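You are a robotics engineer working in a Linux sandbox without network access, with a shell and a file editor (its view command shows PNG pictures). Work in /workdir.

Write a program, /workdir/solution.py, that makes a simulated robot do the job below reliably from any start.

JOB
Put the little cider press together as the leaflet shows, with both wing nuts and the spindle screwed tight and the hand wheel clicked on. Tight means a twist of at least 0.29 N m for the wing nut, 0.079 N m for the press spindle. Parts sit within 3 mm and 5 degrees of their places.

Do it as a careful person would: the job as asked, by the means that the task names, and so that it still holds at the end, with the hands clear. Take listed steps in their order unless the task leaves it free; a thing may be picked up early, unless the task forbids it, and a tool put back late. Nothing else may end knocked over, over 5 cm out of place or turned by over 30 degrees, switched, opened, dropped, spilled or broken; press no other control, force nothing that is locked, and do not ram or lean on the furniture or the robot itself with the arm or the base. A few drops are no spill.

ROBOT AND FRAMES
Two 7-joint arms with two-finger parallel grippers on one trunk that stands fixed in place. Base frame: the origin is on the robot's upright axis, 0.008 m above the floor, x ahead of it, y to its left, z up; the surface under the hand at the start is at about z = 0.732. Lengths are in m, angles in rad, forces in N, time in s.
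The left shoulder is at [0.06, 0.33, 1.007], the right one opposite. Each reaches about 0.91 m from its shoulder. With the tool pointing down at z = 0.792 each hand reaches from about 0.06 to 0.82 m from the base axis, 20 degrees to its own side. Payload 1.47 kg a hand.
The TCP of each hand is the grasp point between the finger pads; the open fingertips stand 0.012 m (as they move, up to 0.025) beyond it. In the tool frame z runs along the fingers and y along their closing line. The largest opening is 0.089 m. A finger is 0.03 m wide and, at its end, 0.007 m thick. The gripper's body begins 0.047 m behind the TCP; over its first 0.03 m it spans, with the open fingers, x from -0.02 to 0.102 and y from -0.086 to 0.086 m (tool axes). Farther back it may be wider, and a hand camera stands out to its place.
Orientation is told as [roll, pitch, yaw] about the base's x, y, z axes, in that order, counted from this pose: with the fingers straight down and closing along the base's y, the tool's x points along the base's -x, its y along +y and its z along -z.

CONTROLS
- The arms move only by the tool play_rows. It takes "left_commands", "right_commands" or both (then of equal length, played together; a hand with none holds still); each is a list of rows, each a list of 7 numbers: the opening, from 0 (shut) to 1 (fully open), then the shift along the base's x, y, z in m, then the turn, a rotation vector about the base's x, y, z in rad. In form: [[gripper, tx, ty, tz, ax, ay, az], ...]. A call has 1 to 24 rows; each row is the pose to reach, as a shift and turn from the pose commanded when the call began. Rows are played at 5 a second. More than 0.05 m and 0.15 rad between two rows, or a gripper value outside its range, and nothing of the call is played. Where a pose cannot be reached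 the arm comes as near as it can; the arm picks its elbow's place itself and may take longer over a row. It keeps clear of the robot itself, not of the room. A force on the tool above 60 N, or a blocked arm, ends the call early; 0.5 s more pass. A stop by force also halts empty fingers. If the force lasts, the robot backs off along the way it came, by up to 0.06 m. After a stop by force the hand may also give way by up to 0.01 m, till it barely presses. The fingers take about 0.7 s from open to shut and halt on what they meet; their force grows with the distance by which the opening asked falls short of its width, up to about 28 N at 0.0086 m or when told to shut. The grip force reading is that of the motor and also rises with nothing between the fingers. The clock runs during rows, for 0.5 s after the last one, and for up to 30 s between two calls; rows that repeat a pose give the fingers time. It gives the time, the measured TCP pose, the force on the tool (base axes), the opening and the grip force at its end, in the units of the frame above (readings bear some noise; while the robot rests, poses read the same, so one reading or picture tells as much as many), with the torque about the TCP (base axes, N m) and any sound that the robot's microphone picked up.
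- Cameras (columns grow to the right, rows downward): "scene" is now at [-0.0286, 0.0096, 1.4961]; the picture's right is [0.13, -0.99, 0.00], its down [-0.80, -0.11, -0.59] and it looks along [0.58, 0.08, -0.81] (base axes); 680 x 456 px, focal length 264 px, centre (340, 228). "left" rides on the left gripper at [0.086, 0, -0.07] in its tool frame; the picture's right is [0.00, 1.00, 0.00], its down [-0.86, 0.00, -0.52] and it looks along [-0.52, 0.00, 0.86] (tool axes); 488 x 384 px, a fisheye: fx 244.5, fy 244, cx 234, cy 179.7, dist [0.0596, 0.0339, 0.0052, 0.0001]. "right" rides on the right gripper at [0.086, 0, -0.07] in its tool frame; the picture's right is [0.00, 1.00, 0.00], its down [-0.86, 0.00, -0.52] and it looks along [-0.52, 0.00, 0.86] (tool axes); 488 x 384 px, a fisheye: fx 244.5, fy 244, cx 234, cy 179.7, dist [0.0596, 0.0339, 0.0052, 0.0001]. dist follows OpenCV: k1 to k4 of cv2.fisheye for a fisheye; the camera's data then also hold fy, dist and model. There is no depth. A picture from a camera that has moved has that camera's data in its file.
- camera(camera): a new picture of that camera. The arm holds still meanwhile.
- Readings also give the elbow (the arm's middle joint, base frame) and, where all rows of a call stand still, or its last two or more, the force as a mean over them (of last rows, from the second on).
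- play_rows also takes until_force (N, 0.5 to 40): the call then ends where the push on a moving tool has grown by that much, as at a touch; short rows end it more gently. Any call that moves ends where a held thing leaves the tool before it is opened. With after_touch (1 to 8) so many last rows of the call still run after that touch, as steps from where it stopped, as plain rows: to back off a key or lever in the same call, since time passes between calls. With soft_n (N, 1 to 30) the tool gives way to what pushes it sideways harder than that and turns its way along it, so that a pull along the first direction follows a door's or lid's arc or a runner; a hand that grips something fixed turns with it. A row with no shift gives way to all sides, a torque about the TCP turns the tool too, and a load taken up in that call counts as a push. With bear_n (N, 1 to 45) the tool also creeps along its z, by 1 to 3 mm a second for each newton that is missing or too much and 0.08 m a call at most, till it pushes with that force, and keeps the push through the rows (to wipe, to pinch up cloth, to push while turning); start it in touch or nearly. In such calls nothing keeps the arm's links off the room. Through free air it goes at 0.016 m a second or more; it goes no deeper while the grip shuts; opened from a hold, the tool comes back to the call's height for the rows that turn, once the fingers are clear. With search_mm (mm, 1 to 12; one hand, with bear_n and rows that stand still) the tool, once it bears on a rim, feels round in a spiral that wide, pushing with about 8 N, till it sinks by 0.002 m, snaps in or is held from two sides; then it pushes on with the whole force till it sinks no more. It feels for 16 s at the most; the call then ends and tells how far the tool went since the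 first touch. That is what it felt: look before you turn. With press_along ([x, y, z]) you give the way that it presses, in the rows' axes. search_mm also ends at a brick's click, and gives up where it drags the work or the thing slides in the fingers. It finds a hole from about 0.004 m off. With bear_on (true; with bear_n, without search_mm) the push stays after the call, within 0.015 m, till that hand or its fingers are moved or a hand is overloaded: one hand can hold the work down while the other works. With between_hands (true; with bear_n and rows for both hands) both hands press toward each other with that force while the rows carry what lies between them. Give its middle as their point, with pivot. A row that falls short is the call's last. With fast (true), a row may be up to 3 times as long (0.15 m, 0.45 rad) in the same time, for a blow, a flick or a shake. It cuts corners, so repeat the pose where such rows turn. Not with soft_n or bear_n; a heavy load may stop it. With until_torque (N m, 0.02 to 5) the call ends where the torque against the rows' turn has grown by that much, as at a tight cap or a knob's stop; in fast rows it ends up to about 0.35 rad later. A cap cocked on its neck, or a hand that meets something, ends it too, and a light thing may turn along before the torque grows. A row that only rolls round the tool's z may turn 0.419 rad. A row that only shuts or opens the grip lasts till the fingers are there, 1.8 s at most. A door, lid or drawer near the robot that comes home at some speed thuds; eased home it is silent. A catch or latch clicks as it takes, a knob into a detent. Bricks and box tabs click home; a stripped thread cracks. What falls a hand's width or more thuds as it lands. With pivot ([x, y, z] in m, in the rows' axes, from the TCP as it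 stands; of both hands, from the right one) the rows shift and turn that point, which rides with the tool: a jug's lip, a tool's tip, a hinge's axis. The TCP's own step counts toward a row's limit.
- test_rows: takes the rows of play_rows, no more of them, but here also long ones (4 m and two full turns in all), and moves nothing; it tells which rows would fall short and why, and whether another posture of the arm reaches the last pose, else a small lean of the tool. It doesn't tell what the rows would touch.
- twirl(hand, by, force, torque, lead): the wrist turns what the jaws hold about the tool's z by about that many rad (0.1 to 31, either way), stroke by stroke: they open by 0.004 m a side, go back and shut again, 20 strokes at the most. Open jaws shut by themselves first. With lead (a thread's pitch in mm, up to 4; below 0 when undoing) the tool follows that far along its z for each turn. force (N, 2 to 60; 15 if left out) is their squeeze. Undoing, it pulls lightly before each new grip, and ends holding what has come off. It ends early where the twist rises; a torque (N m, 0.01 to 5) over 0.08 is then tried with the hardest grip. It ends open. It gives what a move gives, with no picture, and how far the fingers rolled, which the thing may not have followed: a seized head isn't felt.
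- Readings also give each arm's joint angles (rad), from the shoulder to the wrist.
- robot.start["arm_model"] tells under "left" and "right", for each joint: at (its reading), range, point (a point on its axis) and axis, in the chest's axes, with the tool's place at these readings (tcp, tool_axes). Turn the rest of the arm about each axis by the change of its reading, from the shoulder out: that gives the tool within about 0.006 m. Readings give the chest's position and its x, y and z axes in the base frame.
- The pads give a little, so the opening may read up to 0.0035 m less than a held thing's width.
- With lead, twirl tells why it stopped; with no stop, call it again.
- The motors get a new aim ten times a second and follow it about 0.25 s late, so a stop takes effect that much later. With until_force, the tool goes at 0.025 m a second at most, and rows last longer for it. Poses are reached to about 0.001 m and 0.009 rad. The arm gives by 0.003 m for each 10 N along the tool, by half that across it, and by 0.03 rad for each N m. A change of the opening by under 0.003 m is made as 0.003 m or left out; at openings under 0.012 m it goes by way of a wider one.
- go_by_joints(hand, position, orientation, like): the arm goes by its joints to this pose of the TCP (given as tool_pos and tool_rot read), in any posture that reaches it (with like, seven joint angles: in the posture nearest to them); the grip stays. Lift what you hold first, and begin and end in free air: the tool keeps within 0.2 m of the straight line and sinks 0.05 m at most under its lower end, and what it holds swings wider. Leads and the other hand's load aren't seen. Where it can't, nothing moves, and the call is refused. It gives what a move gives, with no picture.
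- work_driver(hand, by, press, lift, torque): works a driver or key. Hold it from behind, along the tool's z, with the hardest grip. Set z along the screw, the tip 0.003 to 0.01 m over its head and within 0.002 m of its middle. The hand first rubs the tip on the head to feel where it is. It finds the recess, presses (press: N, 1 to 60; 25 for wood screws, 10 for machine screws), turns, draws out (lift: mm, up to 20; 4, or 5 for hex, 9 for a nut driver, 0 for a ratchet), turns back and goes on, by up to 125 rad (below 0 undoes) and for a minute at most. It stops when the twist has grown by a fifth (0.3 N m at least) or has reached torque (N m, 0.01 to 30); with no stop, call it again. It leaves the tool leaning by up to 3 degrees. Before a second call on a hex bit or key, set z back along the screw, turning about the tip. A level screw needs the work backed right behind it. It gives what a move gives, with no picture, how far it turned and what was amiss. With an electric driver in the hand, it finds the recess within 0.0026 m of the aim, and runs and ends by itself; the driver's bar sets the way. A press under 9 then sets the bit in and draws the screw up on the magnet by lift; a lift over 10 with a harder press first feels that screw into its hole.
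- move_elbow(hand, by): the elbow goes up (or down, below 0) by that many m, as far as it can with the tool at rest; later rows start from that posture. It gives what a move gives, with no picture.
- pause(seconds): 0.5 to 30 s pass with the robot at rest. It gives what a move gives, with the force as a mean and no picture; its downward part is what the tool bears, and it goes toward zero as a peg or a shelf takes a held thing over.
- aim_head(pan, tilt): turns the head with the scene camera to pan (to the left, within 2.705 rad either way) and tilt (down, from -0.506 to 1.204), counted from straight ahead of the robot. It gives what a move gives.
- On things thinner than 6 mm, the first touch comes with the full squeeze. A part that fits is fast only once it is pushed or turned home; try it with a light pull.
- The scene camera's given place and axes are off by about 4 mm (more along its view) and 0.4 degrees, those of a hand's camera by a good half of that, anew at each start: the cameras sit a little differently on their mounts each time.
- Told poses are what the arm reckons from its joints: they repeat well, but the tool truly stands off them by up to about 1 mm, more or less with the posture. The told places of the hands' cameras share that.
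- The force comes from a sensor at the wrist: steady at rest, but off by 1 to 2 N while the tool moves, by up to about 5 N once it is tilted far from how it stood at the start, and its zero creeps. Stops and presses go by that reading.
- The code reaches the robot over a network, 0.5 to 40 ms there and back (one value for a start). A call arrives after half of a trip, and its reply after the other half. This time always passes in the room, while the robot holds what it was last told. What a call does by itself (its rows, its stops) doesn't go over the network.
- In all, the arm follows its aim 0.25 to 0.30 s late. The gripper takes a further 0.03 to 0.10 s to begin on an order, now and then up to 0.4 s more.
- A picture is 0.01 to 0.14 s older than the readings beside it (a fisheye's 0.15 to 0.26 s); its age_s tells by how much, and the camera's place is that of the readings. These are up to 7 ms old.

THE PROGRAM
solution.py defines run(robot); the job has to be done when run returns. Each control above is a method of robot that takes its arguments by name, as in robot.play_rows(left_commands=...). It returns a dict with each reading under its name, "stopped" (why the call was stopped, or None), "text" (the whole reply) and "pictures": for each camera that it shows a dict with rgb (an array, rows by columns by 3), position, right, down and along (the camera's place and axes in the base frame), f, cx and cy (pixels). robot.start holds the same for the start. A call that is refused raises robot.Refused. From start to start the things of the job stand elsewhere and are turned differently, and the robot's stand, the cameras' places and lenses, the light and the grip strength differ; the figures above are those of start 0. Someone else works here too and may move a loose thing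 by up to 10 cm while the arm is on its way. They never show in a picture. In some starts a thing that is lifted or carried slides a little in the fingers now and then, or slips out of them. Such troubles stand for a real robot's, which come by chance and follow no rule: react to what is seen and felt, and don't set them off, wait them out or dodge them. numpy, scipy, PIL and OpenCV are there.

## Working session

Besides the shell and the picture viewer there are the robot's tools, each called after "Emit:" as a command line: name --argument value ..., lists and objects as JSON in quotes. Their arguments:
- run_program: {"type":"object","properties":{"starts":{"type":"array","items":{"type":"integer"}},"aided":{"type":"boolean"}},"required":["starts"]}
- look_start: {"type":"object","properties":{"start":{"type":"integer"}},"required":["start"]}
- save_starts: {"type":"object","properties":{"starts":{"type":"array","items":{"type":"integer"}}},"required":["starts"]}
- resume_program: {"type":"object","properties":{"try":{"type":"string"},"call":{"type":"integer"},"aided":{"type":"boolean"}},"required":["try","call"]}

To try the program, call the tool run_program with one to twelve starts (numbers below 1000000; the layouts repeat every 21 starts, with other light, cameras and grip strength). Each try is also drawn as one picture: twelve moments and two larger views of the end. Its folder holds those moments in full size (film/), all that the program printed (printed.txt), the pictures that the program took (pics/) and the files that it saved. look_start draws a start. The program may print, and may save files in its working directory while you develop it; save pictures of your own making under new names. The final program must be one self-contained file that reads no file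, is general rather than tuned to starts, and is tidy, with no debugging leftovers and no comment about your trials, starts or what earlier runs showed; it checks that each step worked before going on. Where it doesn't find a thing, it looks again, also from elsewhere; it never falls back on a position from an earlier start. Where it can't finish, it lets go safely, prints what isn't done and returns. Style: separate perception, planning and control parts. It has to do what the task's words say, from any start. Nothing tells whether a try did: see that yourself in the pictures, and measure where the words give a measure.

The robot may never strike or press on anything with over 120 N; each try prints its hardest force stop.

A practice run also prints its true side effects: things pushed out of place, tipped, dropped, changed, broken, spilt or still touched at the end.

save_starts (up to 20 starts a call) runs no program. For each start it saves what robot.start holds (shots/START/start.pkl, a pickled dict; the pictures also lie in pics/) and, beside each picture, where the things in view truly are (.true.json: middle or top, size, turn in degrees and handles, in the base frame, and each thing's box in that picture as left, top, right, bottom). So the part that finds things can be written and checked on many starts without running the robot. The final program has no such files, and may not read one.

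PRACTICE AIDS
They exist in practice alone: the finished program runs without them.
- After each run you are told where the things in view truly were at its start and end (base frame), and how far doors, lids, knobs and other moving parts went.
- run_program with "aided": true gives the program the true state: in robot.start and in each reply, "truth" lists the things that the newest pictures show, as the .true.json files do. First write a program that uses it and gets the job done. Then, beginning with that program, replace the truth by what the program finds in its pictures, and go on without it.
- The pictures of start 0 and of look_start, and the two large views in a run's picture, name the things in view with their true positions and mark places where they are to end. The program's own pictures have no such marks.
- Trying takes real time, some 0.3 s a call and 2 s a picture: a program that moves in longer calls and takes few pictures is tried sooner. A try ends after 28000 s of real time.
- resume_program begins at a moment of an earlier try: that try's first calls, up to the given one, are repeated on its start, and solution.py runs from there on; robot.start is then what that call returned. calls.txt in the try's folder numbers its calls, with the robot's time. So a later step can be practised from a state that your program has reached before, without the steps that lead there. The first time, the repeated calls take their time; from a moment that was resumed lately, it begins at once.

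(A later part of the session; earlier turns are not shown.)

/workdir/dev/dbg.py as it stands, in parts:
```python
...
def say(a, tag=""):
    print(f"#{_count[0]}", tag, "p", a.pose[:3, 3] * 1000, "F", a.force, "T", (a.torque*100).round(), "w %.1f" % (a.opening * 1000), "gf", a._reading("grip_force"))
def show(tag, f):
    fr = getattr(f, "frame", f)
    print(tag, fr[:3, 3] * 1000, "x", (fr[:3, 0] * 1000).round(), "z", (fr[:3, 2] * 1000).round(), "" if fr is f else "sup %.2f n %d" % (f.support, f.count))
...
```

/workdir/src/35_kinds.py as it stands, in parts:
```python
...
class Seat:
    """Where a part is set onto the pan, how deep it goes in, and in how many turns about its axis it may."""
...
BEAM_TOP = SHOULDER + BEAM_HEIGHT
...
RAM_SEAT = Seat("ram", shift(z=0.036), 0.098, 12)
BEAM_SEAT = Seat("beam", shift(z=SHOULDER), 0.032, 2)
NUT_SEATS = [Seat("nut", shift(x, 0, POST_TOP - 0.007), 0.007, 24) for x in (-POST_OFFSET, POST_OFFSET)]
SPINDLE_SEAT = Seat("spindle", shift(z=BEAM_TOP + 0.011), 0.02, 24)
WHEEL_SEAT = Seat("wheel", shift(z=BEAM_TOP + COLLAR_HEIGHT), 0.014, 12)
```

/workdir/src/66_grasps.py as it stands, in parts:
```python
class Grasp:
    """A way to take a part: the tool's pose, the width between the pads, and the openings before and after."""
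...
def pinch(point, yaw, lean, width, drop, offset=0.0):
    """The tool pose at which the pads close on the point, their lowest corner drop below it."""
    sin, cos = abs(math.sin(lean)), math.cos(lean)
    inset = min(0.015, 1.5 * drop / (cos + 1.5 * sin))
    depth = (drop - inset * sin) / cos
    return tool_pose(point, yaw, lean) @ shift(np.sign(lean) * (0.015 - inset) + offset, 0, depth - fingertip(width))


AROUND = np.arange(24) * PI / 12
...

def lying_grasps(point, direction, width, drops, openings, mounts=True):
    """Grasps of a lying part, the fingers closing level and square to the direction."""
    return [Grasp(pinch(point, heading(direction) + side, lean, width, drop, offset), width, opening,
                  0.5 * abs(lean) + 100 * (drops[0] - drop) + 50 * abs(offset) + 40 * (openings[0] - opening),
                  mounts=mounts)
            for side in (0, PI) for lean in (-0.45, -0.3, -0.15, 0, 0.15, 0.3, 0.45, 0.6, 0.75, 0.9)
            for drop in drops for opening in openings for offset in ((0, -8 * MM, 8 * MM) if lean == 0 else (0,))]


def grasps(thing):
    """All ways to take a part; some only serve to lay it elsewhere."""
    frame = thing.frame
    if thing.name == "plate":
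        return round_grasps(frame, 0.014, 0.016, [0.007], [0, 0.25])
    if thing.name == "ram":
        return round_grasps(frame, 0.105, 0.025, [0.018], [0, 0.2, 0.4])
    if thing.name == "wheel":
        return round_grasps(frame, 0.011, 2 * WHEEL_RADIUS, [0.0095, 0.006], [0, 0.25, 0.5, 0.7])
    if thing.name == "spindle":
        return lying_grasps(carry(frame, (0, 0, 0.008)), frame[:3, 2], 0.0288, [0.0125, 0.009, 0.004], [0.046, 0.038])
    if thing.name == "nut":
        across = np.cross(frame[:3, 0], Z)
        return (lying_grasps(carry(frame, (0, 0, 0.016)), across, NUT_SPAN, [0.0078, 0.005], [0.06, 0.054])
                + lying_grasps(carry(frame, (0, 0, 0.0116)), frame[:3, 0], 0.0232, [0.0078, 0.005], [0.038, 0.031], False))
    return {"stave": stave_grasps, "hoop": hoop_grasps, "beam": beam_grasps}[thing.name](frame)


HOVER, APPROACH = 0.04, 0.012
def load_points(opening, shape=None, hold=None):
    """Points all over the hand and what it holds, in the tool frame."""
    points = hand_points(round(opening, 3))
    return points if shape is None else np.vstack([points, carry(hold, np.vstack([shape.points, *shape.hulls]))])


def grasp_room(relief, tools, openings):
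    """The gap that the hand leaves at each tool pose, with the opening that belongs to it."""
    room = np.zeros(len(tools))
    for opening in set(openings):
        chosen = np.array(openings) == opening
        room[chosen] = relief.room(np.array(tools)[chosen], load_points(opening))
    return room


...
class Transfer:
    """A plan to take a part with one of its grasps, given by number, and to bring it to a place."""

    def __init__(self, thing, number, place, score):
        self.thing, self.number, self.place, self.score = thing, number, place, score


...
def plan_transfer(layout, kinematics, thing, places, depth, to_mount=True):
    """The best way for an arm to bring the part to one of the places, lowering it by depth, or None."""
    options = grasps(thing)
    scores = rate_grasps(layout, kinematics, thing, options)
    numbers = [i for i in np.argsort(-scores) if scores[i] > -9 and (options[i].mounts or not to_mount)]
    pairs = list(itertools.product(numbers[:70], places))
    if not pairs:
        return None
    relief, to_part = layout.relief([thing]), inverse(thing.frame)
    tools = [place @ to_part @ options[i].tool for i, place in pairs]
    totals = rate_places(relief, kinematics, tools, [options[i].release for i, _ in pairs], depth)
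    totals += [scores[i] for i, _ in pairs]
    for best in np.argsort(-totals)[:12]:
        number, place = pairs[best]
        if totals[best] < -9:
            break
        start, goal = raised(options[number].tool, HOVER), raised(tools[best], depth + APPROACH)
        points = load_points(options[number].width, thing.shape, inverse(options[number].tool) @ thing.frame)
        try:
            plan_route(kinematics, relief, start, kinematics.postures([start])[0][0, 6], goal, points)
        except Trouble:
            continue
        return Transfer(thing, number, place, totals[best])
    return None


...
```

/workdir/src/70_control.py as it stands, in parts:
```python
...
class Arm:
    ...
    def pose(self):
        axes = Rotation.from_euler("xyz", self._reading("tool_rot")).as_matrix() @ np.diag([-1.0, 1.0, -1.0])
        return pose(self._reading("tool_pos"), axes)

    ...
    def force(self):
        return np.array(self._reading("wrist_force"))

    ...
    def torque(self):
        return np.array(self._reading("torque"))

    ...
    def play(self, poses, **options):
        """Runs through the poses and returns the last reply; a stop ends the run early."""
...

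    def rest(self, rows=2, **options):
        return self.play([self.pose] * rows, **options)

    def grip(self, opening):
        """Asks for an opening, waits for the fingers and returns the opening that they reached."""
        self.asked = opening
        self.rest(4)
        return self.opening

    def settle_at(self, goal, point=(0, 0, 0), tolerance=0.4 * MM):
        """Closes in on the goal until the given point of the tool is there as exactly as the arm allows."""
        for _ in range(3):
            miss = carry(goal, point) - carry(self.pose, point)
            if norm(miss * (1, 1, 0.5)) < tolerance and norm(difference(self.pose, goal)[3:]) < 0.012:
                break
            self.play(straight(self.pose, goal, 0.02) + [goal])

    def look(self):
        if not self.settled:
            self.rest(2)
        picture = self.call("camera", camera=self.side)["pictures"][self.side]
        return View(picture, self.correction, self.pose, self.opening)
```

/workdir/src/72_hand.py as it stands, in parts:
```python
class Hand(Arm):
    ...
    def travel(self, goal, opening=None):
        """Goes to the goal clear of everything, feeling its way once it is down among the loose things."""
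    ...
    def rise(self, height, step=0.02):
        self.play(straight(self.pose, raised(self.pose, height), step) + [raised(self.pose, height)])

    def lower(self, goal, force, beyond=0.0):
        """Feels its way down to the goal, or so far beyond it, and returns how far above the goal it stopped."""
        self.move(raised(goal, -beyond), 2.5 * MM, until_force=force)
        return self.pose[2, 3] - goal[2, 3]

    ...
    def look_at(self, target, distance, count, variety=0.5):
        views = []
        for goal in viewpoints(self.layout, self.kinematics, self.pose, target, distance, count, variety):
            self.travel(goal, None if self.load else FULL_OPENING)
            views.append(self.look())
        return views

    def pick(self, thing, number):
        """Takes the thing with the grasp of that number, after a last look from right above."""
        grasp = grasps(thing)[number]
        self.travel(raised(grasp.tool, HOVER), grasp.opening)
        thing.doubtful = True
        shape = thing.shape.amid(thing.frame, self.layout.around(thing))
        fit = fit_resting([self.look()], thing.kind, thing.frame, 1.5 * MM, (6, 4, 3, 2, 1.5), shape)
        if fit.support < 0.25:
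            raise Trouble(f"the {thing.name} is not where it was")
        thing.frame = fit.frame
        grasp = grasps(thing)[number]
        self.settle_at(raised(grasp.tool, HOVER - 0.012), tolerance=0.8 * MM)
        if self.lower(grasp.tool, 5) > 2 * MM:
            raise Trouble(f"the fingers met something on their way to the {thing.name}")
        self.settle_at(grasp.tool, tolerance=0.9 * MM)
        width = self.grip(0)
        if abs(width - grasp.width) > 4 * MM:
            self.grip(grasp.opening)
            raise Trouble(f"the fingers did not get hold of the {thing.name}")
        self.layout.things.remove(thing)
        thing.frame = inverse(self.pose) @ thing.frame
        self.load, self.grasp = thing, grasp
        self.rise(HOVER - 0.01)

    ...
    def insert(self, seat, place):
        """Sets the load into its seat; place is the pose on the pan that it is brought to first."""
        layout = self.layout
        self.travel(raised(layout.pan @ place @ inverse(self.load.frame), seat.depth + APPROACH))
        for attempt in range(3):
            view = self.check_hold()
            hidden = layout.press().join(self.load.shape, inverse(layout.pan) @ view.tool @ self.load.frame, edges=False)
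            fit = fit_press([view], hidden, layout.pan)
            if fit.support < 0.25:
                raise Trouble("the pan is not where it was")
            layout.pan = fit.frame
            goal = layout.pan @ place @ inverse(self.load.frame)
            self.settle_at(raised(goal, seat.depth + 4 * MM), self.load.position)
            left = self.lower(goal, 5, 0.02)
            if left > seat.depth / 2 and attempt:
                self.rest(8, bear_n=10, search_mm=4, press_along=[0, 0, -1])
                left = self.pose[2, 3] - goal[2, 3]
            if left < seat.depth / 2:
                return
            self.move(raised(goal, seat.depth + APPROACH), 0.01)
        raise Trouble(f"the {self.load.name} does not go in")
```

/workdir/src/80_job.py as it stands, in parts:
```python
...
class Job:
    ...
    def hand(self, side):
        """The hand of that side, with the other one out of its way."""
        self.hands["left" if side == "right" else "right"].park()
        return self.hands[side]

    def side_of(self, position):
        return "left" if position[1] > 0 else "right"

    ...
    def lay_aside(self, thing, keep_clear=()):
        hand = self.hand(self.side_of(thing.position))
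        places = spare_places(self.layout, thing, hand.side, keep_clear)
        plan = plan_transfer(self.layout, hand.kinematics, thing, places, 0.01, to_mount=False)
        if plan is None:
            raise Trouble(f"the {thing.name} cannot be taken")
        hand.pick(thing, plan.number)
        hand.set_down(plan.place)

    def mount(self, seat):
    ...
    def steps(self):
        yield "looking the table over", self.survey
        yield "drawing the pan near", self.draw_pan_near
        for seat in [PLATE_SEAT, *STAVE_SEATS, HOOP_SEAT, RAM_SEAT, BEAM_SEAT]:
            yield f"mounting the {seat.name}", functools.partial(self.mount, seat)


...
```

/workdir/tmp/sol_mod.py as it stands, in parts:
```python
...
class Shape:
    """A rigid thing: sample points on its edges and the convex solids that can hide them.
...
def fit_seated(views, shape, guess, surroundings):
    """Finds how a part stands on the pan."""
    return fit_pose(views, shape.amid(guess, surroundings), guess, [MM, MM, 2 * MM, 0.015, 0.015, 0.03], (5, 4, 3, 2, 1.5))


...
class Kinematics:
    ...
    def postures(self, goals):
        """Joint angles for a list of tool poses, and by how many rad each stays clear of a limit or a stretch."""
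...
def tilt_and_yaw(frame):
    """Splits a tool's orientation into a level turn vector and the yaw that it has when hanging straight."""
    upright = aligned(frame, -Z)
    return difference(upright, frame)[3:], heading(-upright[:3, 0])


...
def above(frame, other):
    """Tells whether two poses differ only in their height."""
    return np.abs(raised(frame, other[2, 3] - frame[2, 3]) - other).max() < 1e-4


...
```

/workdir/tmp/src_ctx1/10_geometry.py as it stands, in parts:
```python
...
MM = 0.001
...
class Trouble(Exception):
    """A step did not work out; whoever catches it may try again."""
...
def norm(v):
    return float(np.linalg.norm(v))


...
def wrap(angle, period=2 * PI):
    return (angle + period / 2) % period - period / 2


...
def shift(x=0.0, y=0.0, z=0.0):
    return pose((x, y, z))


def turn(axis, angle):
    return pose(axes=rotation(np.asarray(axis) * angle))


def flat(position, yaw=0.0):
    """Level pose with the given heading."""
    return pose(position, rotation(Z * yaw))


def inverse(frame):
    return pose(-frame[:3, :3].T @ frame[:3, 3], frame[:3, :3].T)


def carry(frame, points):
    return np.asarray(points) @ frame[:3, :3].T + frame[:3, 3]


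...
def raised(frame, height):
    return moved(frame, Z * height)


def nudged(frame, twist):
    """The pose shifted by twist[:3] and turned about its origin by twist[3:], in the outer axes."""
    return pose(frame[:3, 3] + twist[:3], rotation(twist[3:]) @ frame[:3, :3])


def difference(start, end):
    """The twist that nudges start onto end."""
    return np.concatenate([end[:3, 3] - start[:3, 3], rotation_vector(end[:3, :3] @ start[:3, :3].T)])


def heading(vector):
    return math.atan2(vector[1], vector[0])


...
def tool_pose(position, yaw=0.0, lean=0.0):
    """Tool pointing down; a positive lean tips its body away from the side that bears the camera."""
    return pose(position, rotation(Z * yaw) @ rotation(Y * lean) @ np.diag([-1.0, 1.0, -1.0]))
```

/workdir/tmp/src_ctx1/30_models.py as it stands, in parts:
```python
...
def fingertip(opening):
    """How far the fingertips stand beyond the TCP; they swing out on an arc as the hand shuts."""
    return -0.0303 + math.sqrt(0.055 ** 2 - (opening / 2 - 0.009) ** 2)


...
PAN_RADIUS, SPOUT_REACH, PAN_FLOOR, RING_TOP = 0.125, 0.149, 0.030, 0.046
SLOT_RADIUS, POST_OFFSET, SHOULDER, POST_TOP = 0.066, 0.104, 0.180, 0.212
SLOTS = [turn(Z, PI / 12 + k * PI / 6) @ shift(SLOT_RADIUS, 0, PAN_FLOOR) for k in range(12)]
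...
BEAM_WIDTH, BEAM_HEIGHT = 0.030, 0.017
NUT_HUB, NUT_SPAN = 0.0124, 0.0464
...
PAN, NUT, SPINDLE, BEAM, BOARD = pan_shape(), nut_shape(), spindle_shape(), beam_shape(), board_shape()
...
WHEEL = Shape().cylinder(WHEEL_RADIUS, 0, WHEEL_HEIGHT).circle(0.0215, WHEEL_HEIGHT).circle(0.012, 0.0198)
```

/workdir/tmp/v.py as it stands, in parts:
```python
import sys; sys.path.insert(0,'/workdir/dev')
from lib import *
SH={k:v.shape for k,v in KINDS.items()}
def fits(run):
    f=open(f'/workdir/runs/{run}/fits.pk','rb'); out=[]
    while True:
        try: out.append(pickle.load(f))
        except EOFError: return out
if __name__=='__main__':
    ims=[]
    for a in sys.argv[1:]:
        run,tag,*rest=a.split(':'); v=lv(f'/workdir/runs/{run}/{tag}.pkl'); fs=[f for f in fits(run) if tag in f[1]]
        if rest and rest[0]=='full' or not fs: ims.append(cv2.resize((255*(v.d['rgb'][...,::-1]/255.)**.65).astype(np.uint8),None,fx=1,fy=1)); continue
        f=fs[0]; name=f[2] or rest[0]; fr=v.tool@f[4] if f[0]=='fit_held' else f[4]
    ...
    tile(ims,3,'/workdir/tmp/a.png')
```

View /workdir/tmp/a.png

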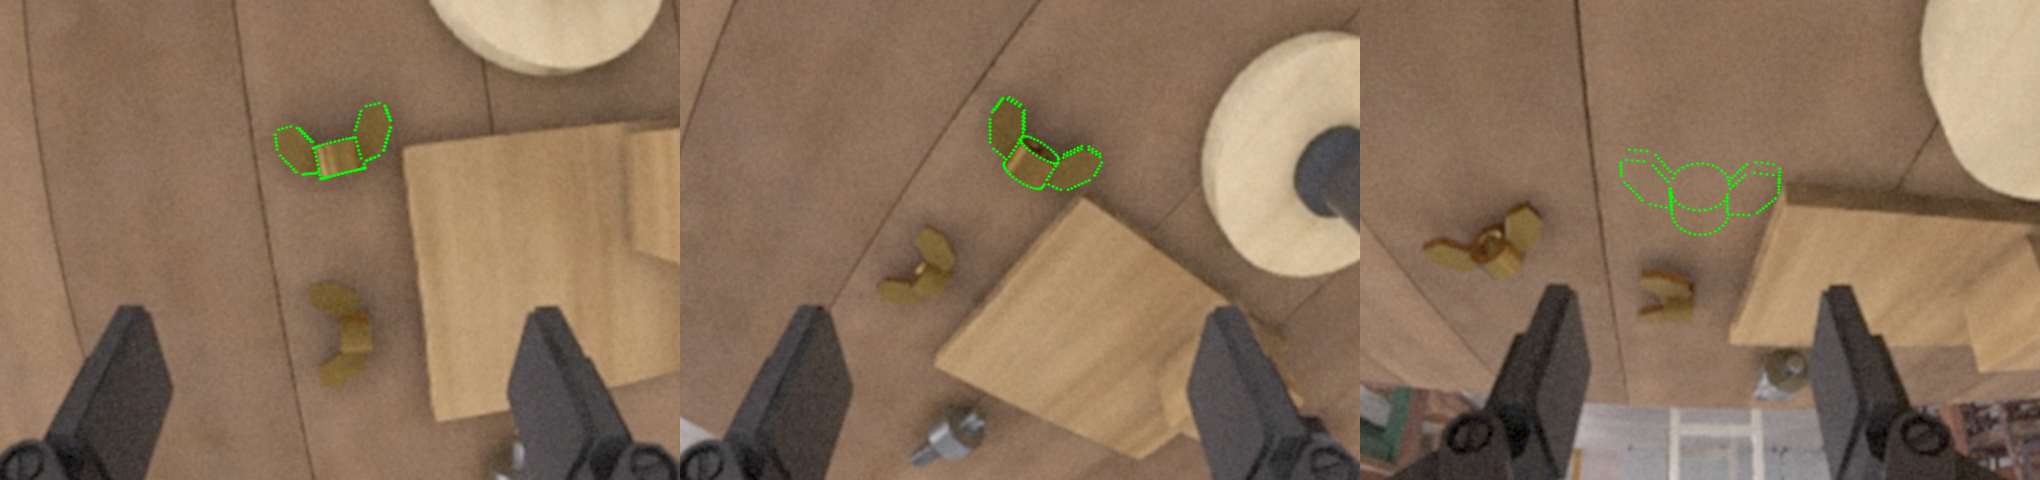

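```bash
cd /workdir
python3 - <<'EOF'
import re
def sub(f,a,b,n=1):
    s=open(f).read(); assert s.count(a)>=1,(f,a); open(f,'w').write(s.replace(a,b) if n==0 else s.replace(a,b,n))
sub('src/30_models.py','0.066, 0.104, 0.180, 0.212','0.066, 0.104, 0.182, 0.212')
sub('src/35_kinds.py','''BEAM_SEAT = Seat("beam", shift(z=SHOULDER), 0.032, 2)''','''BEAM_SEAT = Seat("beam", shift(z=SHOULDER), POST_TOP - SHOULDER, 2)''')
sub('src/35_kinds.py','shift(z=BEAM_TOP + 0.011), 0.02, 24','shift(z=BEAM_TOP + 0.009), 0.022, 24')
g='src/66_grasps.py'
sub(g,'''def lying_grasps(point, direction, width, drops, openings, mounts=True):
    """Grasps of a lying part, the fingers closing level and square to the direction."""
    return [Grasp(pinch(point, heading(direction) + side, lean, width, drop, offset), width, opening,
                  0.5 * abs(lean) + 100 * (drops[0] - drop) + 50 * abs(offset) + 40 * (openings[0] - opening),
                  mounts=mounts)
            for side in (0, PI) for lean in (-0.45, -0.3, -0.15, 0, 0.15, 0.3, 0.45, 0.6, 0.75, 0.9)
            for drop in drops for opening in openings for offset in ((0, -8 * MM, 8 * MM) if lean == 0 else (0,))]
''','''LEANS = (-0.45, -0.3, -0.15, 0, 0.15, 0.3, 0.45, 0.6, 0.75, 0.9)


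def lying_grasps(point, direction, width, drops, openings, leans=LEANS, mounts=True):
    """Grasps of a lying part, the fingers closing level and square to the direction."""
    return [Grasp(pinch(point, heading(direction) + side, lean, width, drop, offset), width, opening,
                  0.5 * abs(lean) + 100 * (drops[0] - drop) + 50 * abs(offset) + 40 * (openings[0] - opening),
                  mounts=mounts)
            for side in (0, PI) for lean in leans
            for drop in drops for opening in openings for offset in ((0, -8 * MM, 8 * MM) if lean == 0 else (0,))]


def nut_grasps(frame):
    """A lying nut is mounted when held by both wing tips; if one of them is down, the fingers scrape the table."""
    dip = abs(frame[2, 0]) * NUT_SPAN / 2
    tips, across = carry(frame, (0, 0, 0.017)) - dip * Z, np.cross(frame[:3, 0], Z)
    drops, leans = ([0.0078, 0.005], LEANS) if dip < 3 * MM else ([0.004, 0.003, 0.002, 0.001], [0])
    return (lying_grasps(tips, across, NUT_SPAN * norm(frame[:2, 0]), drops, [0.06, 0.054], leans)
            + lying_grasps(carry(frame, (0, 0, 0.0116)), frame[:3, 0], 0.0232, [0.0078, 0.005], [0.038, 0.031], mounts=False))
''')
sub(g,'''    if thing.name == "nut":
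        across = np.cross(frame[:3, 0], Z)
        return (lying_grasps(carry(frame, (0, 0, 0.016)), across, NUT_SPAN, [0.0078, 0.005], [0.06, 0.054])
                + lying_grasps(carry(frame, (0, 0, 0.0116)), frame[:3, 0], 0.0232, [0.0078, 0.005], [0.038, 0.031], False))
    return {"stave": stave_grasps, "hoop": hoop_grasps, "beam": beam_grasps}[thing.name](frame)''','''    return {"stave": stave_grasps, "hoop": hoop_grasps, "beam": beam_grasps, "nut": nut_grasps}[thing.name](frame)''')
sub(g,'load_points(opening))\n    return room','load_points(opening), -0.4 * MM)\n    return room')
sub(g,'''    """A plan to take a part with one of its grasps, given by number, and to bring it to a place."""

    def __init__(self, thing, number, place, score):
        self.thing, self.number, self.place, self.score = thing, number, place, score''','''    """A plan to take a part with a grasp and to bring it to a place."""

    def __init__(self, thing, grasp, place, score):
        self.thing, self.grasp, self.place, self.score = thing, grasp, place, score''')
sub(g,'Transfer(thing, number, place, totals[best])','Transfer(thing, options[number], place, totals[best])')
h='src/72_hand.py'
sub(h,'''    def pick(self, thing, number):
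        """Takes the thing with the grasp of that number, after a last look from right above."""
        grasp = grasps(thing)[number]
''','''    def pick(self, thing, grasp):
        """Takes the thing, after a last look from right above."""
''')
sub(h,'''        thing.frame = fit.frame
        grasp = grasps(thing)[number]
        self.settle_at(raised(grasp.tool, HOVER - 0.012), tolerance=0.8 * MM)
        if self.lower(grasp.tool, 5) > 2 * MM:
            raise Trouble(f"the fingers met something on their way to the {thing.name}")
        self.settle_at(grasp.tool, tolerance=0.9 * MM)
''','''        goal = level_change(thing.frame, fit.frame) @ grasp.tool
        thing.frame = fit.frame
        self.settle_at(raised(goal, HOVER - 0.012), tolerance=0.8 * MM)
        if self.lower(goal, 5) > 2 * MM:
            raise Trouble(f"the fingers met something on their way to the {thing.name}")
        self.settle_at(goal, tolerance=0.9 * MM)
''')
sub(h,'''            if left > seat.depth / 2 and attempt:
''','''            if left > seat.depth / 2:
''')
sub(h,'for attempt in range(3):\n            view','for _ in range(3):\n            view')
sub('src/10_geometry.py','''def heading(vector):''','''def level_change(start, end):
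    """The level part of the motion from start to end, to be applied to what goes with it."""
    twist = difference(start, end) * (1, 1, 0, 0, 0, 1)
    return nudged(start, twist) @ inverse(start)


def heading(vector):''')
sub('src/80_job.py','plan.number','plan.grasp',0)
sub('src/70_control.py','''    def rest(self, rows=2''','''    def twist(self, angle, advance=0.0, step=0.39, hold=0, **options):
        """Rolls the tool clockwise, as seen from behind, while it advances along its z."""
        count = math.ceil(abs(angle) / step)
        poses = [self.pose @ shift(z=advance * t) @ turn(Z, angle * t) for t in np.arange(1, count + 1) / count]
        return self.play(poses + poses[-1:] * hold, **options)

    def rest(self, rows=2''')
EOF
cat > tmp/x3.py <<'EOF'
SKIP=('plate','stave','hoop','ram')
def yawof(h): return tilt_and_yaw(h.pose)[1]
def screw(job,side,thing,width,opening,stop,limit,top):
    L=job.layout; h=job.hand(side); f=L.pan@thing.frame; sense=np.sign(h.kinematics.axes[6]@h.kinematics.tool[:3,2])
    c=f[:3,3].copy(); c[2]=L.table+top+.004+fingertip(width)
    opts=[tool_pose(c,heading(f[:3,0])+k*PI) for k in range(2)] if thing.name=='nut' else [tool_pose(c,y) for y in AROUND]
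    a,e=h.kinematics.postures(opts); g=opts[int(np.argmin(np.where(e>0,abs(sense*a[:,6]+1.6),9)))]
    h.travel(raised(g,.05),opening); v=h.look(); fit=fit_seated([v],thing.shape,f,Shape()); show('part',fit); c[:2]=fit.frame[:2,3]; g[:3,3]=c; h.lower(g,4); h.settle_at(g)
    out=[]
    for k in range(30):
        h.grip(0); r=h.twist(min(PI,3.0-sense*h.roll),.001,until_torque=stop,step=.15); out.append('%.2f/%.1f'%(h.torque[2],h.force[2]))
        if r['stopped']: break
        h.grip(opening); h.twist(-PI,-.001)
    print('strokes',len(out),*out); say(h)
    if sense*h.roll>1.5: h.grip(opening); h.twist(-PI); h.grip(0)
    tot=0; out=[]
    while sense*h.roll<2.9 and tot<1.6:
        y=yawof(h); r=h.twist(.04,hold=2); tot-=wrap(yawof(h)-y); out.append('%.2f:%.2f'%(tot,h.torque[2]))
        if abs(h.torque[2])>limit or 'crack' in r['text']: break
    print('   curve',*out); say(h)
    h.grip(opening); say(h); h.rise(.05); v=h.look(); fit=max((fit_seated([v],thing.shape,pose([c[0],c[1],L.table+top-.001],flat((0,0,0),yawof(h)+d)[:3,:3]),Shape()) for d in (0,.2,.4,.6)),key=lambda f:f.support); show('part',fit); print('rel',fit.frame[2,3]-L.table)
    b=[t for t in L.mounted if t.name=='beam'][0]; show('beam',fit_seated([v],BEAM,L.pan@b.frame,Shape()))
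    thing.frame=inverse(L.pan)@fit.frame
def run(robot):
    job=Job(robot); L=job.layout
    for label,step in job.steps(): step()
    top=L.mounted[-1].frame[2,3]+BEAM_HEIGHT; print('top',top)
    for seat,limit in zip(NUT_SEATS,(.5,1.5)):
        print('== nut #',_count); job.mount(seat); th=L.mounted[-1]; screw(job,job.side_of((L.pan@th.frame)[:3,3]),th,.018,.058,.15,limit,top)
    print('== spindle #',_count); job.mount(SPINDLE_SEAT); screw(job,'right',L.mounted[-1],.0288,.042,.08,.2 if L.pan[1,3]<.04 else .9,top)
    print('== wheel #',_count); job.mount(WHEEL_SEAT); h=job.hand('right'); f=L.pan@L.mounted[-1].frame; show('wheel',f)
    g=tool_pose(f[:3,3]+Z*(.02+fingertip(0)),yawof(h)); h.travel(raised(g,.02),0); h.lower(g,3,.01); z0=h.pose[2,3]
    for F in (5,10,15,20,25,30,35,40,45):
        r=h.rest(6,bear_n=F); print(F,'dz %.1f'%((h.pose[2,3]-z0)*1000),h.force)
    h.rise(.04); h.grip(.089); show('wheel',fit_seated([h.look()],WHEEL,L.pan@WHEEL_SEAT.frame,Shape()))
    for v in h.look_at(f[:3,3],.2,3): pass
EOF
python3 dev/build.py dev/dbg.py tmp/x3.py
```

```text
(no output)
```

Emit:
run_program --starts '[0,1]' --aided true

```text
start 0: the program crashed; ended at 948 s after 447 calls; force stops 0; side effects: none; picture: runs/022_start0/film.png
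truly, at the start (base frame, m): press pan middle [0.57, 0.1, 0.838], turned -85.0 degrees; oak stave middle [0.651, 0.557, 0.792], turned -95.0 degrees; oak stave middle [0.707, 0.552, 0.792], turned -95.0 degrees; oak stave middle [0.647, 0.515, 0.792], turned -95.0 degrees; oak stave middle [0.703, 0.51, 0.792], turned -95.0 degrees; oak stave middle [0.644, 0.473, 0.792], turned -95.0 degrees; oak stave middle [0.699, 0.468, 0.792], turned -95.0 degrees; oak stave middle [0.64, 0.432, 0.792], turned -95.0 degrees; oak stave middle [0.696, 0.426, 0.792], turned -95.0 degrees; oak stave middle [0.636, 0.39, 0.792], turned -95.0 degrees; oak stave middle [0.692, 0.385, 0.792], turned -95.0 degrees; oak stave middle [0.632, 0.348, 0.792], turned -95.0 degrees; oak stave middle [0.688, 0.343, 0.792], turned -95.0 degrees; drain plate middle [0.441, 0.566, 0.742], turned 25.0 degrees; basket hoop middle [0.328, 0.343, 0.742], turned 34.0 degrees; press ram middle [0.634, -0.101, 0.791], turned -87.0 degrees
truly, at the end (base frame, m): press pan middle [0.513, 0.063, 0.838], turned -85.0 degrees; oak stave middle [0.651, 0.557, 0.792], turned -95.0 degrees; oak stave middle [0.707, 0.552, 0.792], turned -95.0 degrees; oak stave middle [0.647, 0.515, 0.792], turned -95.0 degrees; oak stave middle [0.703, 0.51, 0.792], turned -95.0 degrees; oak stave middle [0.644, 0.473, 0.792], turned -95.0 degrees; oak stave middle [0.699, 0.468, 0.792], turned -95.0 degrees; oak stave middle [0.64, 0.432, 0.792], turned -95.0 degrees; oak stave middle [0.696, 0.426, 0.792], turned -95.0 degrees; oak stave middle [0.636, 0.39, 0.792], turned -95.0 degrees; oak stave middle [0.692, 0.385, 0.792], turned -95.0 degrees; oak stave middle [0.632, 0.348, 0.792], turned -95.0 degrees;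 oak stave middle [0.688, 0.343, 0.792], turned -95.0 degrees; drain plate middle [0.441, 0.566, 0.742], turned 25.0 degrees; basket hoop middle [0.328, 0.343, 0.742], turned 34.0 degrees; press ram middle [0.634, -0.101, 0.791], turned -87.0 degrees
01/0.2 0.00/0.2 0.02/0.2 0.00/0.0 -0.07/0.2
#403  p [524.7  65.  959.2] F [-1.2  2.   0.2] T [-28. -15.  -7.] w 28.8 gf 27.7
   curve 0.03:0.09 0.07:0.09 0.11:0.33 0.14:0.57 0.18:0.52 0.22:0.37 0.26:0.47 0.30:0.55 0.34:0.57 0.38:0.62 0.42:0.56 0.46:0.54 0.51:0.48 0.54:0.41 0.59:0.48 0.62:0.52 0.66:0.58 0.70:0.62 0.74:0.58 0.78:0.55 0.82:0.50 0.86:0.42 0.90:0.49 0.94:0.52 0.98:0.61 1.02:0.61 1.06:0.58 1.10:0.50 1.14:0.39 1.18:0.41 1.22:0.46 1.26:0.52 1.30:0.61 1.34:0.61 1.38:0.55 1.42:0.51 1.47:0.36 1.50:0.44 1.54:0.48 1.58:0.56 1.62:0.60
#444  p [525.1  64.8 959.6] F [-0.3  1.2  0.1] T [-21. -14.  60.] w 28.8 gf 28.1
#445  p [524.4  64.8 959.5] F [-1.1  1.8 -0.5] T [-26. -15.   1.] w 41.7 gf 0.1
   fit_seated  v0447r sup 0.52 n 151 at [524.8  64.2 930.1] d [ 0.1 -0.4 -0.5] [ 0.6  0.2 -0. ]
   fit_seated  v0447r sup 0.53 n 148 at [524.8  64.2 930.1] d [ 0.1 -0.4 -0.5] [ 0.5  0.1 -0. ]
   fit_seated  v0447r sup 0.53 n 149 at [524.8  64.2 930.1] d [ 0.1 -0.4 -0.6] [ 0.5  0.1 -0. ]
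   fit_seated  v0447r sup 0.53 n 149 at [524.8  64.2 930.1] d [ 0.1 -0.4 -0.5] [0.5 0.1 0. ]
part [524.8  64.2 930.1] x [484. 875.   7.] z [   3.  -10. 1000.] sup 0.53 n 148
rel 0.19896698495184872
   fit_seated  v0447r sup 0.65 n 225 at [524.7  64.6 912.6] d [-0.5  0.1 -0.4] [ 0.1  1.6 -0.1]
beam [524.7  64.6 912.6] x [-79. 997.  -1.] z [ 34.   4. 999.] sup 0.65 n 225
== wheel # [447]
Traceback (most recent call last):
  File "solution.py", line 1754, in run
    print('== wheel #',_count); job.mount(WHEEL_SEAT); h=job.hand('right'); f=L.pan@L.mounted[-1].frame; show('wheel',f)
                                ~~~~~~~~~^^^^^^^^^^^^
  File "solution.py", line 1626, in mount
    self.inspect(thing)
    ~~~~~~~~~~~~^^^^^^^
  File "solution.py", line 1579, in inspect
    views = hand.look_at(thing.position, 0.19 if thing.kind.tint else 0.26, 2)
  File "solution.py", line 1449, in look_at
    self.travel(goal, None if self.load else FULL_OPENING)
    ~~~~~~~~~~~^^^^^^^^^^^^^^^^^^^^^^^^^^^^^^^^^^^^^^^^^^^
  File "solution.py", line 1412, in travel
    path = plan_route(self.kinematics, self.layout.relief(), self.pose, self.roll, goal, points)
  File "solution.py", line 1004, in plan_route
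    raise Trouble("no free way leads there")
<run_path>.Trouble: no free way leads there

start 1: the program crashed; ended at 703 s after 315 calls; force stops 0; side effects: press bar is still touched; press spindle is still touched; picture: runs/022_start1/film.png
truly, at the start (base frame, m): press pan middle [0.608, 0.008, 0.842], turned -87.0 degrees; oak stave middle [0.661, 0.412, 0.796], turned -82.0 degrees; oak stave middle [0.716, 0.42, 0.796], turned -82.0 degrees; oak stave middle [0.667, 0.371, 0.796], turned -82.0 degrees; oak stave middle [0.722, 0.379, 0.796], turned -82.0 degrees; oak stave middle [0.673, 0.329, 0.796], turned -82.0 degrees; oak stave middle [0.728, 0.337, 0.796], turned -82.0 degrees; oak stave middle [0.679, 0.288, 0.796], turned -82.0 degrees; oak stave middle [0.734, 0.296, 0.796], turned -82.0 degrees; oak stave middle [0.685, 0.246, 0.796], turned -82.0 degrees; oak stave middle [0.74, 0.254, 0.796], turned -82.0 degrees; oak stave middle [0.69, 0.205, 0.796], turned -82.0 degrees; oak stave middle [0.746, 0.212, 0.796], turned -82.0 degrees; drain plate middle [0.493, 0.432, 0.746], turned 124.0 degrees; basket hoop middle [0.541, 0.261, 0.746], turned -85.0 degrees; press ram middle [0.635, -0.191, 0.795], turned -93.0 degrees
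truly, at the end (base frame, m): press pan middle [0.423, 0.056, 0.842], turned -135.0 degrees; oak stave middle [0.661, 0.412, 0.796], turned -82.0 degrees; oak stave middle [0.716, 0.42, 0.796], turned -82.0 degrees; oak stave middle [0.667, 0.371, 0.796], turned -82.0 degrees; oak stave middle [0.722, 0.379, 0.796], turned -82.0 degrees; oak stave middle [0.673, 0.329, 0.796], turned -82.0 degrees; oak stave middle [0.728, 0.337, 0.796], turned -82.0 degrees; oak stave middle [0.679, 0.288, 0.796], turned -82.0 degrees; oak stave middle [0.734, 0.296, 0.796], turned -82.0 degrees; oak stave middle [0.685, 0.246, 0.796], turned -82.0 degrees; oak stave middle [0.74, 0.254, 0.796], turned -82.0 degrees; oak stave middle [0.69, 0.205, 0.796], turned -82.0 degrees; oak stave middle [0.746, 0.212, 0.796], turned -82.0 degrees; drain plate middle [0.493, 0.432, 0.746], turned 124.0 degrees; basket hoop middle [0.541, 0.261, 0.746], turned -85.0 degrees; press ram middle [0.635, -0.191, 0.795], turned -93.0 degrees
.] w 16.6 gf 28.0
   curve 0.03:0.16 0.06:0.17 0.10:0.34 0.14:0.18 0.18:0.46 0.22:0.47 0.25:0.38 0.29:0.52 0.33:0.50 0.37:0.53 0.41:0.65 0.45:0.77 0.49:0.74 0.53:0.76 0.57:0.78 0.61:0.75 0.65:0.65 0.69:0.76 0.73:0.80 0.77:0.66 0.81:0.73 0.85:0.70 0.89:0.84 0.93:0.77 0.97:0.70 1.00:0.77 1.05:0.62 1.09:0.59 1.13:0.77 1.17:0.58 1.20:0.72 1.24:0.87 1.29:0.48 1.32:0.72 1.36:0.86 1.41:0.74 1.44:0.84 1.49:0.64 1.53:0.69 1.57:0.72 1.60:0.80
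#291  p [504.2 121.2 963.7] F [ 0.1 -2.4  1.4] T [-18.   0.  80.] w 17.6 gf 28.1
#292  p [503.9 121.3 963.4] F [-0.3  0.6  0.2] T [-9. -7.  0.] w 58.2 gf 0.0
   fit_seated  v0294l sup 0.23 n 148 at [503.7 122.4 932.4] d [ 0.8 -0.1 -1.4] [ 0.  -0.1  0.7]
   fit_seated  v0294l sup 0.29 n 141 at [504.3 122.3 931.9] d [ 1.4 -0.2 -1.9] [0.  0.1 1.6]
   fit_seated  v0294l sup 0.68 n 135 at [504.4 122.2 932.1] d [ 1.5 -0.3 -1.7] [0.  0.  2.6]
   fit_seated  v0294l sup 0.34 n 136 at [504.4 122.3 931.9] d [ 1.5 -0.2 -1.9] [0.1 0.1 1.4]
part [504.4 122.2 932.1] x [-799.  602.    1.] z [   1.   -0. 1000.] sup 0.68 n 135
rel 0.1966264310603275
   fit_seated  v0294l sup 0.10 n 153 at [503.2  19.1 917.3] d [-0.5 -0.   0.3] [-0.1 -0.1 -1. ]
beam [503.2  19.1 917.3] x [   5. 1000.   -4.] z [   1.    4. 1000.] sup 0.10 n 153
== spindle # [294]
   fit_closely spindle v0299r v0303r sup 0.46 n 353 at [ 704.8 -467.7  749.4] d [ 0.1 -0.  -0.7] [0.7 1.5 0.6]
   fit_resting spindle v0307r sup 0.49 n 166 at [ 704.6 -467.3  749.8] d [-0.2  0.3  0.4] [0.5 0.9 1.4]
   #309 lower 5N left -1.0 dxy [-0.4  0.2] F [0.  0.3 0.1]
   #310 shut 28.8 F [0.2 0.  1.8] tilt 0
   fit_held  v0315r sup 0.48 n 117 at [-7.6  0.1 10.9] d [-0.1  0.1 -0.2] [0.  1.7 0.1]
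   fit_press  v0315r sup 0.07 n 84 at [502.5  19.3 734.6] d [-0.7  0.6 -0. ] [ 0.  0. -0.]
Traceback (most recent call last):
  File "solution.py", line 1753, in run
    print('== spindle #',_count); job.mount(SPINDLE_SEAT); screw(job,'right',L.mounted[-1],.0288,.042,.08,.2 if L.pan[1,3]<.04 else .9,top)
                                  ~~~~~~~~~^^^^^^^^^^^^^^
  File "solution.py", line 1636, in mount
    hand.insert(seat, place)
    ~~~~~~~~~~~^^^^^^^^^^^^^
  File "solution.py", line 1516, in insert
    raise Trouble("the pan is not where it was")
<run_path>.Trouble: the pan is not where it was
```

```bash
cd /workdir && for r in 022_start0 022_start1; do echo $r; cut -c1-330 runs/$r/printed.txt | sed -n '/== #.*beam/,/== wheel/p' | grep -v "shut 17\|shut 28\|fit_seated\|^part\|fit_resting\|fit_held" | head -58; done
```

```text
022_start0
== #50 mounting the beam t=156 real=122
   fit_closely beam v0053r v0055r sup 0.69 n 504 at [ 382.8 -214.1  732.6] d [-0.4 -1.2  1.3] [ 0.   0.  -0.1]
   #62 lower 5N left -0.9 dxy [ 0.2 -0. ] F [ 0.1  0.4 -0.1]
   #63 shut 30.0 F [-0.1  0.4  0.4] tilt 8
   fit_press  v0066r sup 0.81 n 315 at [523.1  65.3 730.6] d [-0.7 -0.5 -0.5] [0.  0.  0.3]
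   #69 lower 5N left 17.4 dxy [0.5 0.3] F [ 0.6  0.8 -3.9]
top 0.20050110740095417
== nut # [73]
   fit_closely nut v0077r v0079r sup 0.53 n 276 at [ 606.9 -210.3  751.1] d [-1.3 -2.1  0.7] [-4.2  0.7 -1.2]
   #86 lower 5N left 0.0 dxy [ 0.1 -0.1] F [-0.4 -0.1  0.3]
   #87 shut 22.8 F [-0.1  0.   0.8] tilt 9
   #93 lower 3N left 0.5 dxy [-0.6  0.1] F [-0.6  0.3  0.2]
   fit_closely nut v0099r v0103r sup 0.72 n 266 at [ 484.6 -359.4  740.6] d [ 5.   0.5 -0. ] [ 1.4 17.5  2. ]
   #109 lower 5N left -0.6 dxy [ 0.2 -0. ] F [-0.5  0.4  0.1]
   #110 shut 44.7 F [-0.4  0.9  3.9] tilt 0
   fit_press  v0113r sup 0.58 n 378 at [523.   63.2 730. ] d [-0.1 -2.1 -0.5] [0.  0.  0.4]
   #115 lower 5N left 7.9 dxy [-0.1  0.2] F [ 0.2  1.2 -1.7]
   #116 r ! stopped in row 8 (right hand): it sank and bears again, or is held from two sides; the commanded pose is now the measured one
   #122 lower 4N left -0.5 dxy [-0.5  0.3] F [0.  0.5 0.1]
   #126 shut 18.0 F [-0.2 -1.1 -0.2] tilt 0
   #130 shut 18.0 F [-0.2  0.  -0.4] tilt 0
   #134 shut 18.0 F [0.2 0.2 0. ] tilt 0
   #138 shut 18.0 F [-0.4  0.4  0. ] tilt 0
   #142 shut 18.0 F [ 0.  -0.1  0.1] tilt 0
   #146 shut 18.0 F [ 0.5 -0.4  0. ] tilt 0
   #150 shut 18.0 F [ 0.1  1.5 -0.1] tilt 1
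   #154 shut 18.0 F [ 0.   0.6 -0.3] tilt 1
   #158 shut 18.0 F [-0.1  0.3 -0.2] tilt 0
   #162 shut 18.0 F [-0.6  0.8 -0.3] tilt 1
   #166 shut 18.0 F [ 0.   0.6 -0.2] tilt 0
   #170 shut 18.0 F [ 0.6 -0.1 -0.5] tilt 0
   #174 shut 18.0 F [-1.4  2.   0. ] tilt 0
   #175 r ! stopped in row 3 (right hand): the torque grew by the amount asked; the commanded pose is now the measured one
strokes 13 -0.01/-0.1 0.03/0.5 0.00/0.1 0.00/0.5 -0.01/0.2 0.03/0.2 0.00/2.4 0.02/2.8 -0.02/0.3 0.00/0.0 -0.02/0.1 0.05/3.0 -0.11/0.0
#175  p [535.4 -39.4 959.5] F [-0.3  1.2  0. ] T [  2.  -2. -11.] w 17.7 gf 27.3
   curve 0.04:0.03 0.08:-0.02 0.11:-0.02 0.16:0.00 0.20:-0.01 0.24:0.12 0.28:0.08 0.31:-0.04 0.35:0.23 0.39:0.02 0.43:0.17 0.47:0.29 0.51:0.27 0.54:0.28 0.58:0.50 0.62:0.45 0.66:0.58
#192  p [535.4 -39.5 959.5] F [-2.1 -1.1  0.5] T [ 14. -39.  58.] w 17.1 gf 27.9
#193  p [535.4 -39.5 959.4] F [-0.2  0.5 -0.1] T [-7. -2.  0.] w 58.5 gf 0.0
rel 0.19900332461153503
beam [525.7  64.4 914. ] x [-102.  995.   -4.] z [   1.    5. 1000.] sup 0.50 n 258
== nut # [195]
   fit_closely nut v0199r v0203r sup 0.70 n 286 at [ 744.1 -231.1  740. ] d [-0.5 -0.7 -1.3] [ 0.5 -0.6  0. ]
   #209 lower 5N left 0.6 dxy [ 0.1 -0.2] F [0.2 0.6 0. ]
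   #210 shut 45.6 F [ 0.1  0.6 -0.1] tilt 9
   fit_press  v0214r sup 0.57 n 273 at [522.6  64.8 729.5] d [-0.4  1.6 -0.6] [ 0.   0.  -0.6]
   #218 lower 5N left 2.2 dxy [ 0.5 -1.1] F [-1.5  1.3  0.4]
   #226 lower 4N left -0.1 dxy [0.1 0.7] F [-1.6 -0.5 -0.7]
   #230 shut 18.0 F [-1.7 -0.1 -0.9] tilt 0
   #234 shut 18.0 F [-1.2 -0.2 -0.8] tilt 0
   #238 shut 18.0 F [-1.6 -0.5 -1.3] tilt 1
   #242 shut 18.0 F [-3.7  0.9 -0.5] tilt 1
   #246 shut 18.0 F [-1.9 -0.1 -1. ] tilt 1
   #250 shut 18.0 F [ 1.4  0.1 -1.4] tilt 1
   #254 shut 18.0 F [-1.3 -0.2 -1.2] tilt 1
   #258 shut 18.0 F [-0.7 -0.8 -1.4] tilt 2
   #262 shut 18.0 F [-2.   0.  -1.3] tilt 2
   #266 shut 18.0 F [-1.4 -0.5 -1.3] tilt 2
   #270 shut 18.0 F [-2.3  0.6 -1.6] tilt 2
022_start1
== #48 mounting the beam t=148 real=121
   fit_closely beam v0051r v0053r sup 0.78 n 440 at [ 444.1 -252.5  736.6] d [ 0.1 -1.   1. ] [ 0.   0.  -0.1]
   #59 lower 5N left -0.1 dxy [0.2 0. ] F [-0.1  0.3  0.1]
   #60 shut 30.1 F [-0.1 -0.1 -0.1] tilt 0
   fit_press  v0063r sup 0.84 n 288 at [504.3  16.4 735.4] d [-0.9 -0.9 -0. ] [ 0.   0.  -0.2]
   #67 lower 5N left -0.1 dxy [0.5 0.5] F [-0.5  0.4 -2. ]
top 0.1993547588894683
== nut # [70]
   fit_closely nut v0074r v0078r sup 0.64 n 275 at [ 765.1 -234.9  745.2] d [-0.2 -0.5  1.1] [ 1.8 -1.6 -0.6]
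   #84 lower 5N left -1.0 dxy [-0.1  0.1] F [-0.3  0.5  0.2]
   #85 shut 46.1 F [-0.3  0.3  0.4] tilt 17
   fit_press  v0091r sup 0.55 n 156 at [504.9  15.7 735.2] d [ 0.6 -0.7 -0.2] [0.  0.  0.3]
   #95 lower 5N left 6.7 dxy [ 0.1 -0.2] F [-0.8  0.5  0.6]
   #103 lower 4N left -0.7 dxy [-0.1 -0.2] F [-0.3  0.1  0.1]
   #124 shut 16.6 F [-0.2 -0.9  0.3] tilt 3
   #128 shut 16.6 F [-0.6  0.7  0.1] tilt 3
   #132 shut 16.6 F [-0.5 -0.3  0. ] tilt 3
   #136 shut 16.6 F [ 0.  -0.9  0.5] tilt 4
   #140 shut 16.6 F [1.3 0.1 0.1] tilt 4
   #144 shut 16.6 F [ 0.2 -0.5 -0.2] tilt 5
   #148 shut 16.6 F [-1.   0.1  0. ] tilt 5
   #152 shut 16.6 F [-0.9 -0.2  0.2] tilt 5
   #153 r ! stopped in row 6 (right hand): the torque grew by the amount asked; the commanded pose is now the measured one
strokes 13 0.05/1.8 0.05/1.6 0.01/1.7 0.04/1.4 0.00/-0.1 0.03/2.1 0.04/0.8 0.04/-0.1 -0.03/2.4 0.05/3.3 0.02/-0.3 0.04/2.7 -0.12/-0.1
#153  p [507.2 -84.4 962.7] F [-0.7  0.1 -0.1] T [  0.  -6. -12.] w 16.6 gf 27.7
   curve 0.03:0.20 0.07:0.19 0.11:0.24 0.15:0.24 0.18:0.30 0.22:0.32 0.26:0.47 0.30:0.43 0.34:0.46 0.38:0.61
#163  p [507.2 -84.5 962.7] F [-2.  -1.4  0.6] T [ 20. -11.  61.] w 17.6 gf 28.1
#164  p [507.3 -84.5 962.8] F [-0.6  0.  -0.2] T [-2. -9.  2.] w 57.6 gf 0.0
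rel 0.19867374337311894
beam [506.   17.  917.9] x [ -15. 1000.   -7.] z [  -5.    7. 1000.] sup 0.64 n 257
== nut # [166]
   fit_closely nut v0170r v0174r sup 0.63 n 280 at [ 768.5 -174.   744.5] d [-0.6 -0.3  1. ] [2.1 0.9 0.2]
   #180 lower 5N left 0.2 dxy [0.2 0.5] F [-0.2  0.1  0. ]
   #181 shut 46.1 F [-0.3  0.2  0. ] tilt 26
   fit_press  v0186r sup 0.60 n 153 at [503.2  18.7 734.6] d [-1.7  3.  -0.5] [ 0.   0.  -0.8]
   #190 lower 5N left 6.9 dxy [ 0.1 -0. ] F [0.1 0.  0.7]
   #191 r ! stopped in row 8 (right hand): it sank and bears again, or is held from two sides; the commanded pose is now the measured one
   #199 lower 4N left 0.0 dxy [-1. -0.] F [-0.3  0.5 -0.2]
   #217 shut 16.6 F [-0.5  0.8 -0.3] tilt 2
   #221 shut 16.6 F [-0.2  0.2 -0.4] tilt 2
   #225 shut 16.6 F [-0.5  0.7 -0.2] tilt 2
   #229 shut 16.6 F [0.  0.7 0.1] tilt 2
   #233 shut 16.6 F [ 0.4  0.  -0.3] tilt 1
   #237 shut 16.6 F [ 0.5 -0.4  0. ] tilt 1
   #241 shut 16.6 F [-0.4  1.  -0.2] tilt 1
   #245 shut 16.6 F [ 2.1  0.4 -0.2] tilt 1
   #249 shut 16.6 F [ 0.5 -0.1  0.2] tilt 1
   #250 l ! stopped in row 5 (left hand): the torque grew by the amount asked; the commanded pose is now the measured one
strokes 13 0.05/-0.1 0.04/0.4 0.05/0.1 0.00/0.0 0.01/1.8 0.01/2.3 0.02/-0.1 0.02/-0.4 0.00/-0.1 0.05/1.9 0.04/2.6 0.00/-0.2 -0.20/-0.2
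#250  p [503.1 122.8 963.4] F [-0.4  1.1 -0.2] T [-14.  -4. -20.] w 16.6 gf 28.0
   curve 0.03:0.16 0.06:0.17 0.10:0.34 0.14:0.18 0.18:0.46 0.22:0.47 0.25:0.38 0.29:0.52 0.33:0.50 0.37:0.53 0.41:0.65 0.45:0.77 0.49:0.74 0.53:0.76 0.57:0.78 0.61:0.75 0.65:0.65 0.69:0.76 0.73:0.80 0.77:0.66 0.81:0.73 0.85:0.70 0.89:0.84 0.93:0.77 0.97:0.70 1.00:0.77 1.05:0.62 1.09:0.59 1.13:0.77 1.17:0.58 1.20:0.72 1.24:0.87 1
#291  p [504.2 121.2 963.7] F [ 0.1 -2.4  1.4] T [-18.   0.  80.] w 17.6 gf 28.1
#292  p [503.9 121.3 963.4] F [-0.3  0.6  0.2] T [-9. -7.  0.] w 58.2 gf 0.0
rel 0.1966264310603275
beam [503.2  19.1 917.3] x [   5. 1000.   -4.] z [   1.    4. 1000.] sup 0.10 n 153
== spindle # [294]
   fit_closely spindle v0299r v0303r sup 0.46 n 353 at [ 704.8 -467.7  749.4] d [ 0.1 -0.  -0.7] [0.7 1.5 0.6]
   #309 lower 5N left -1.0 dxy [-0.4  0.2] F [0.  0.3 0.1]
```

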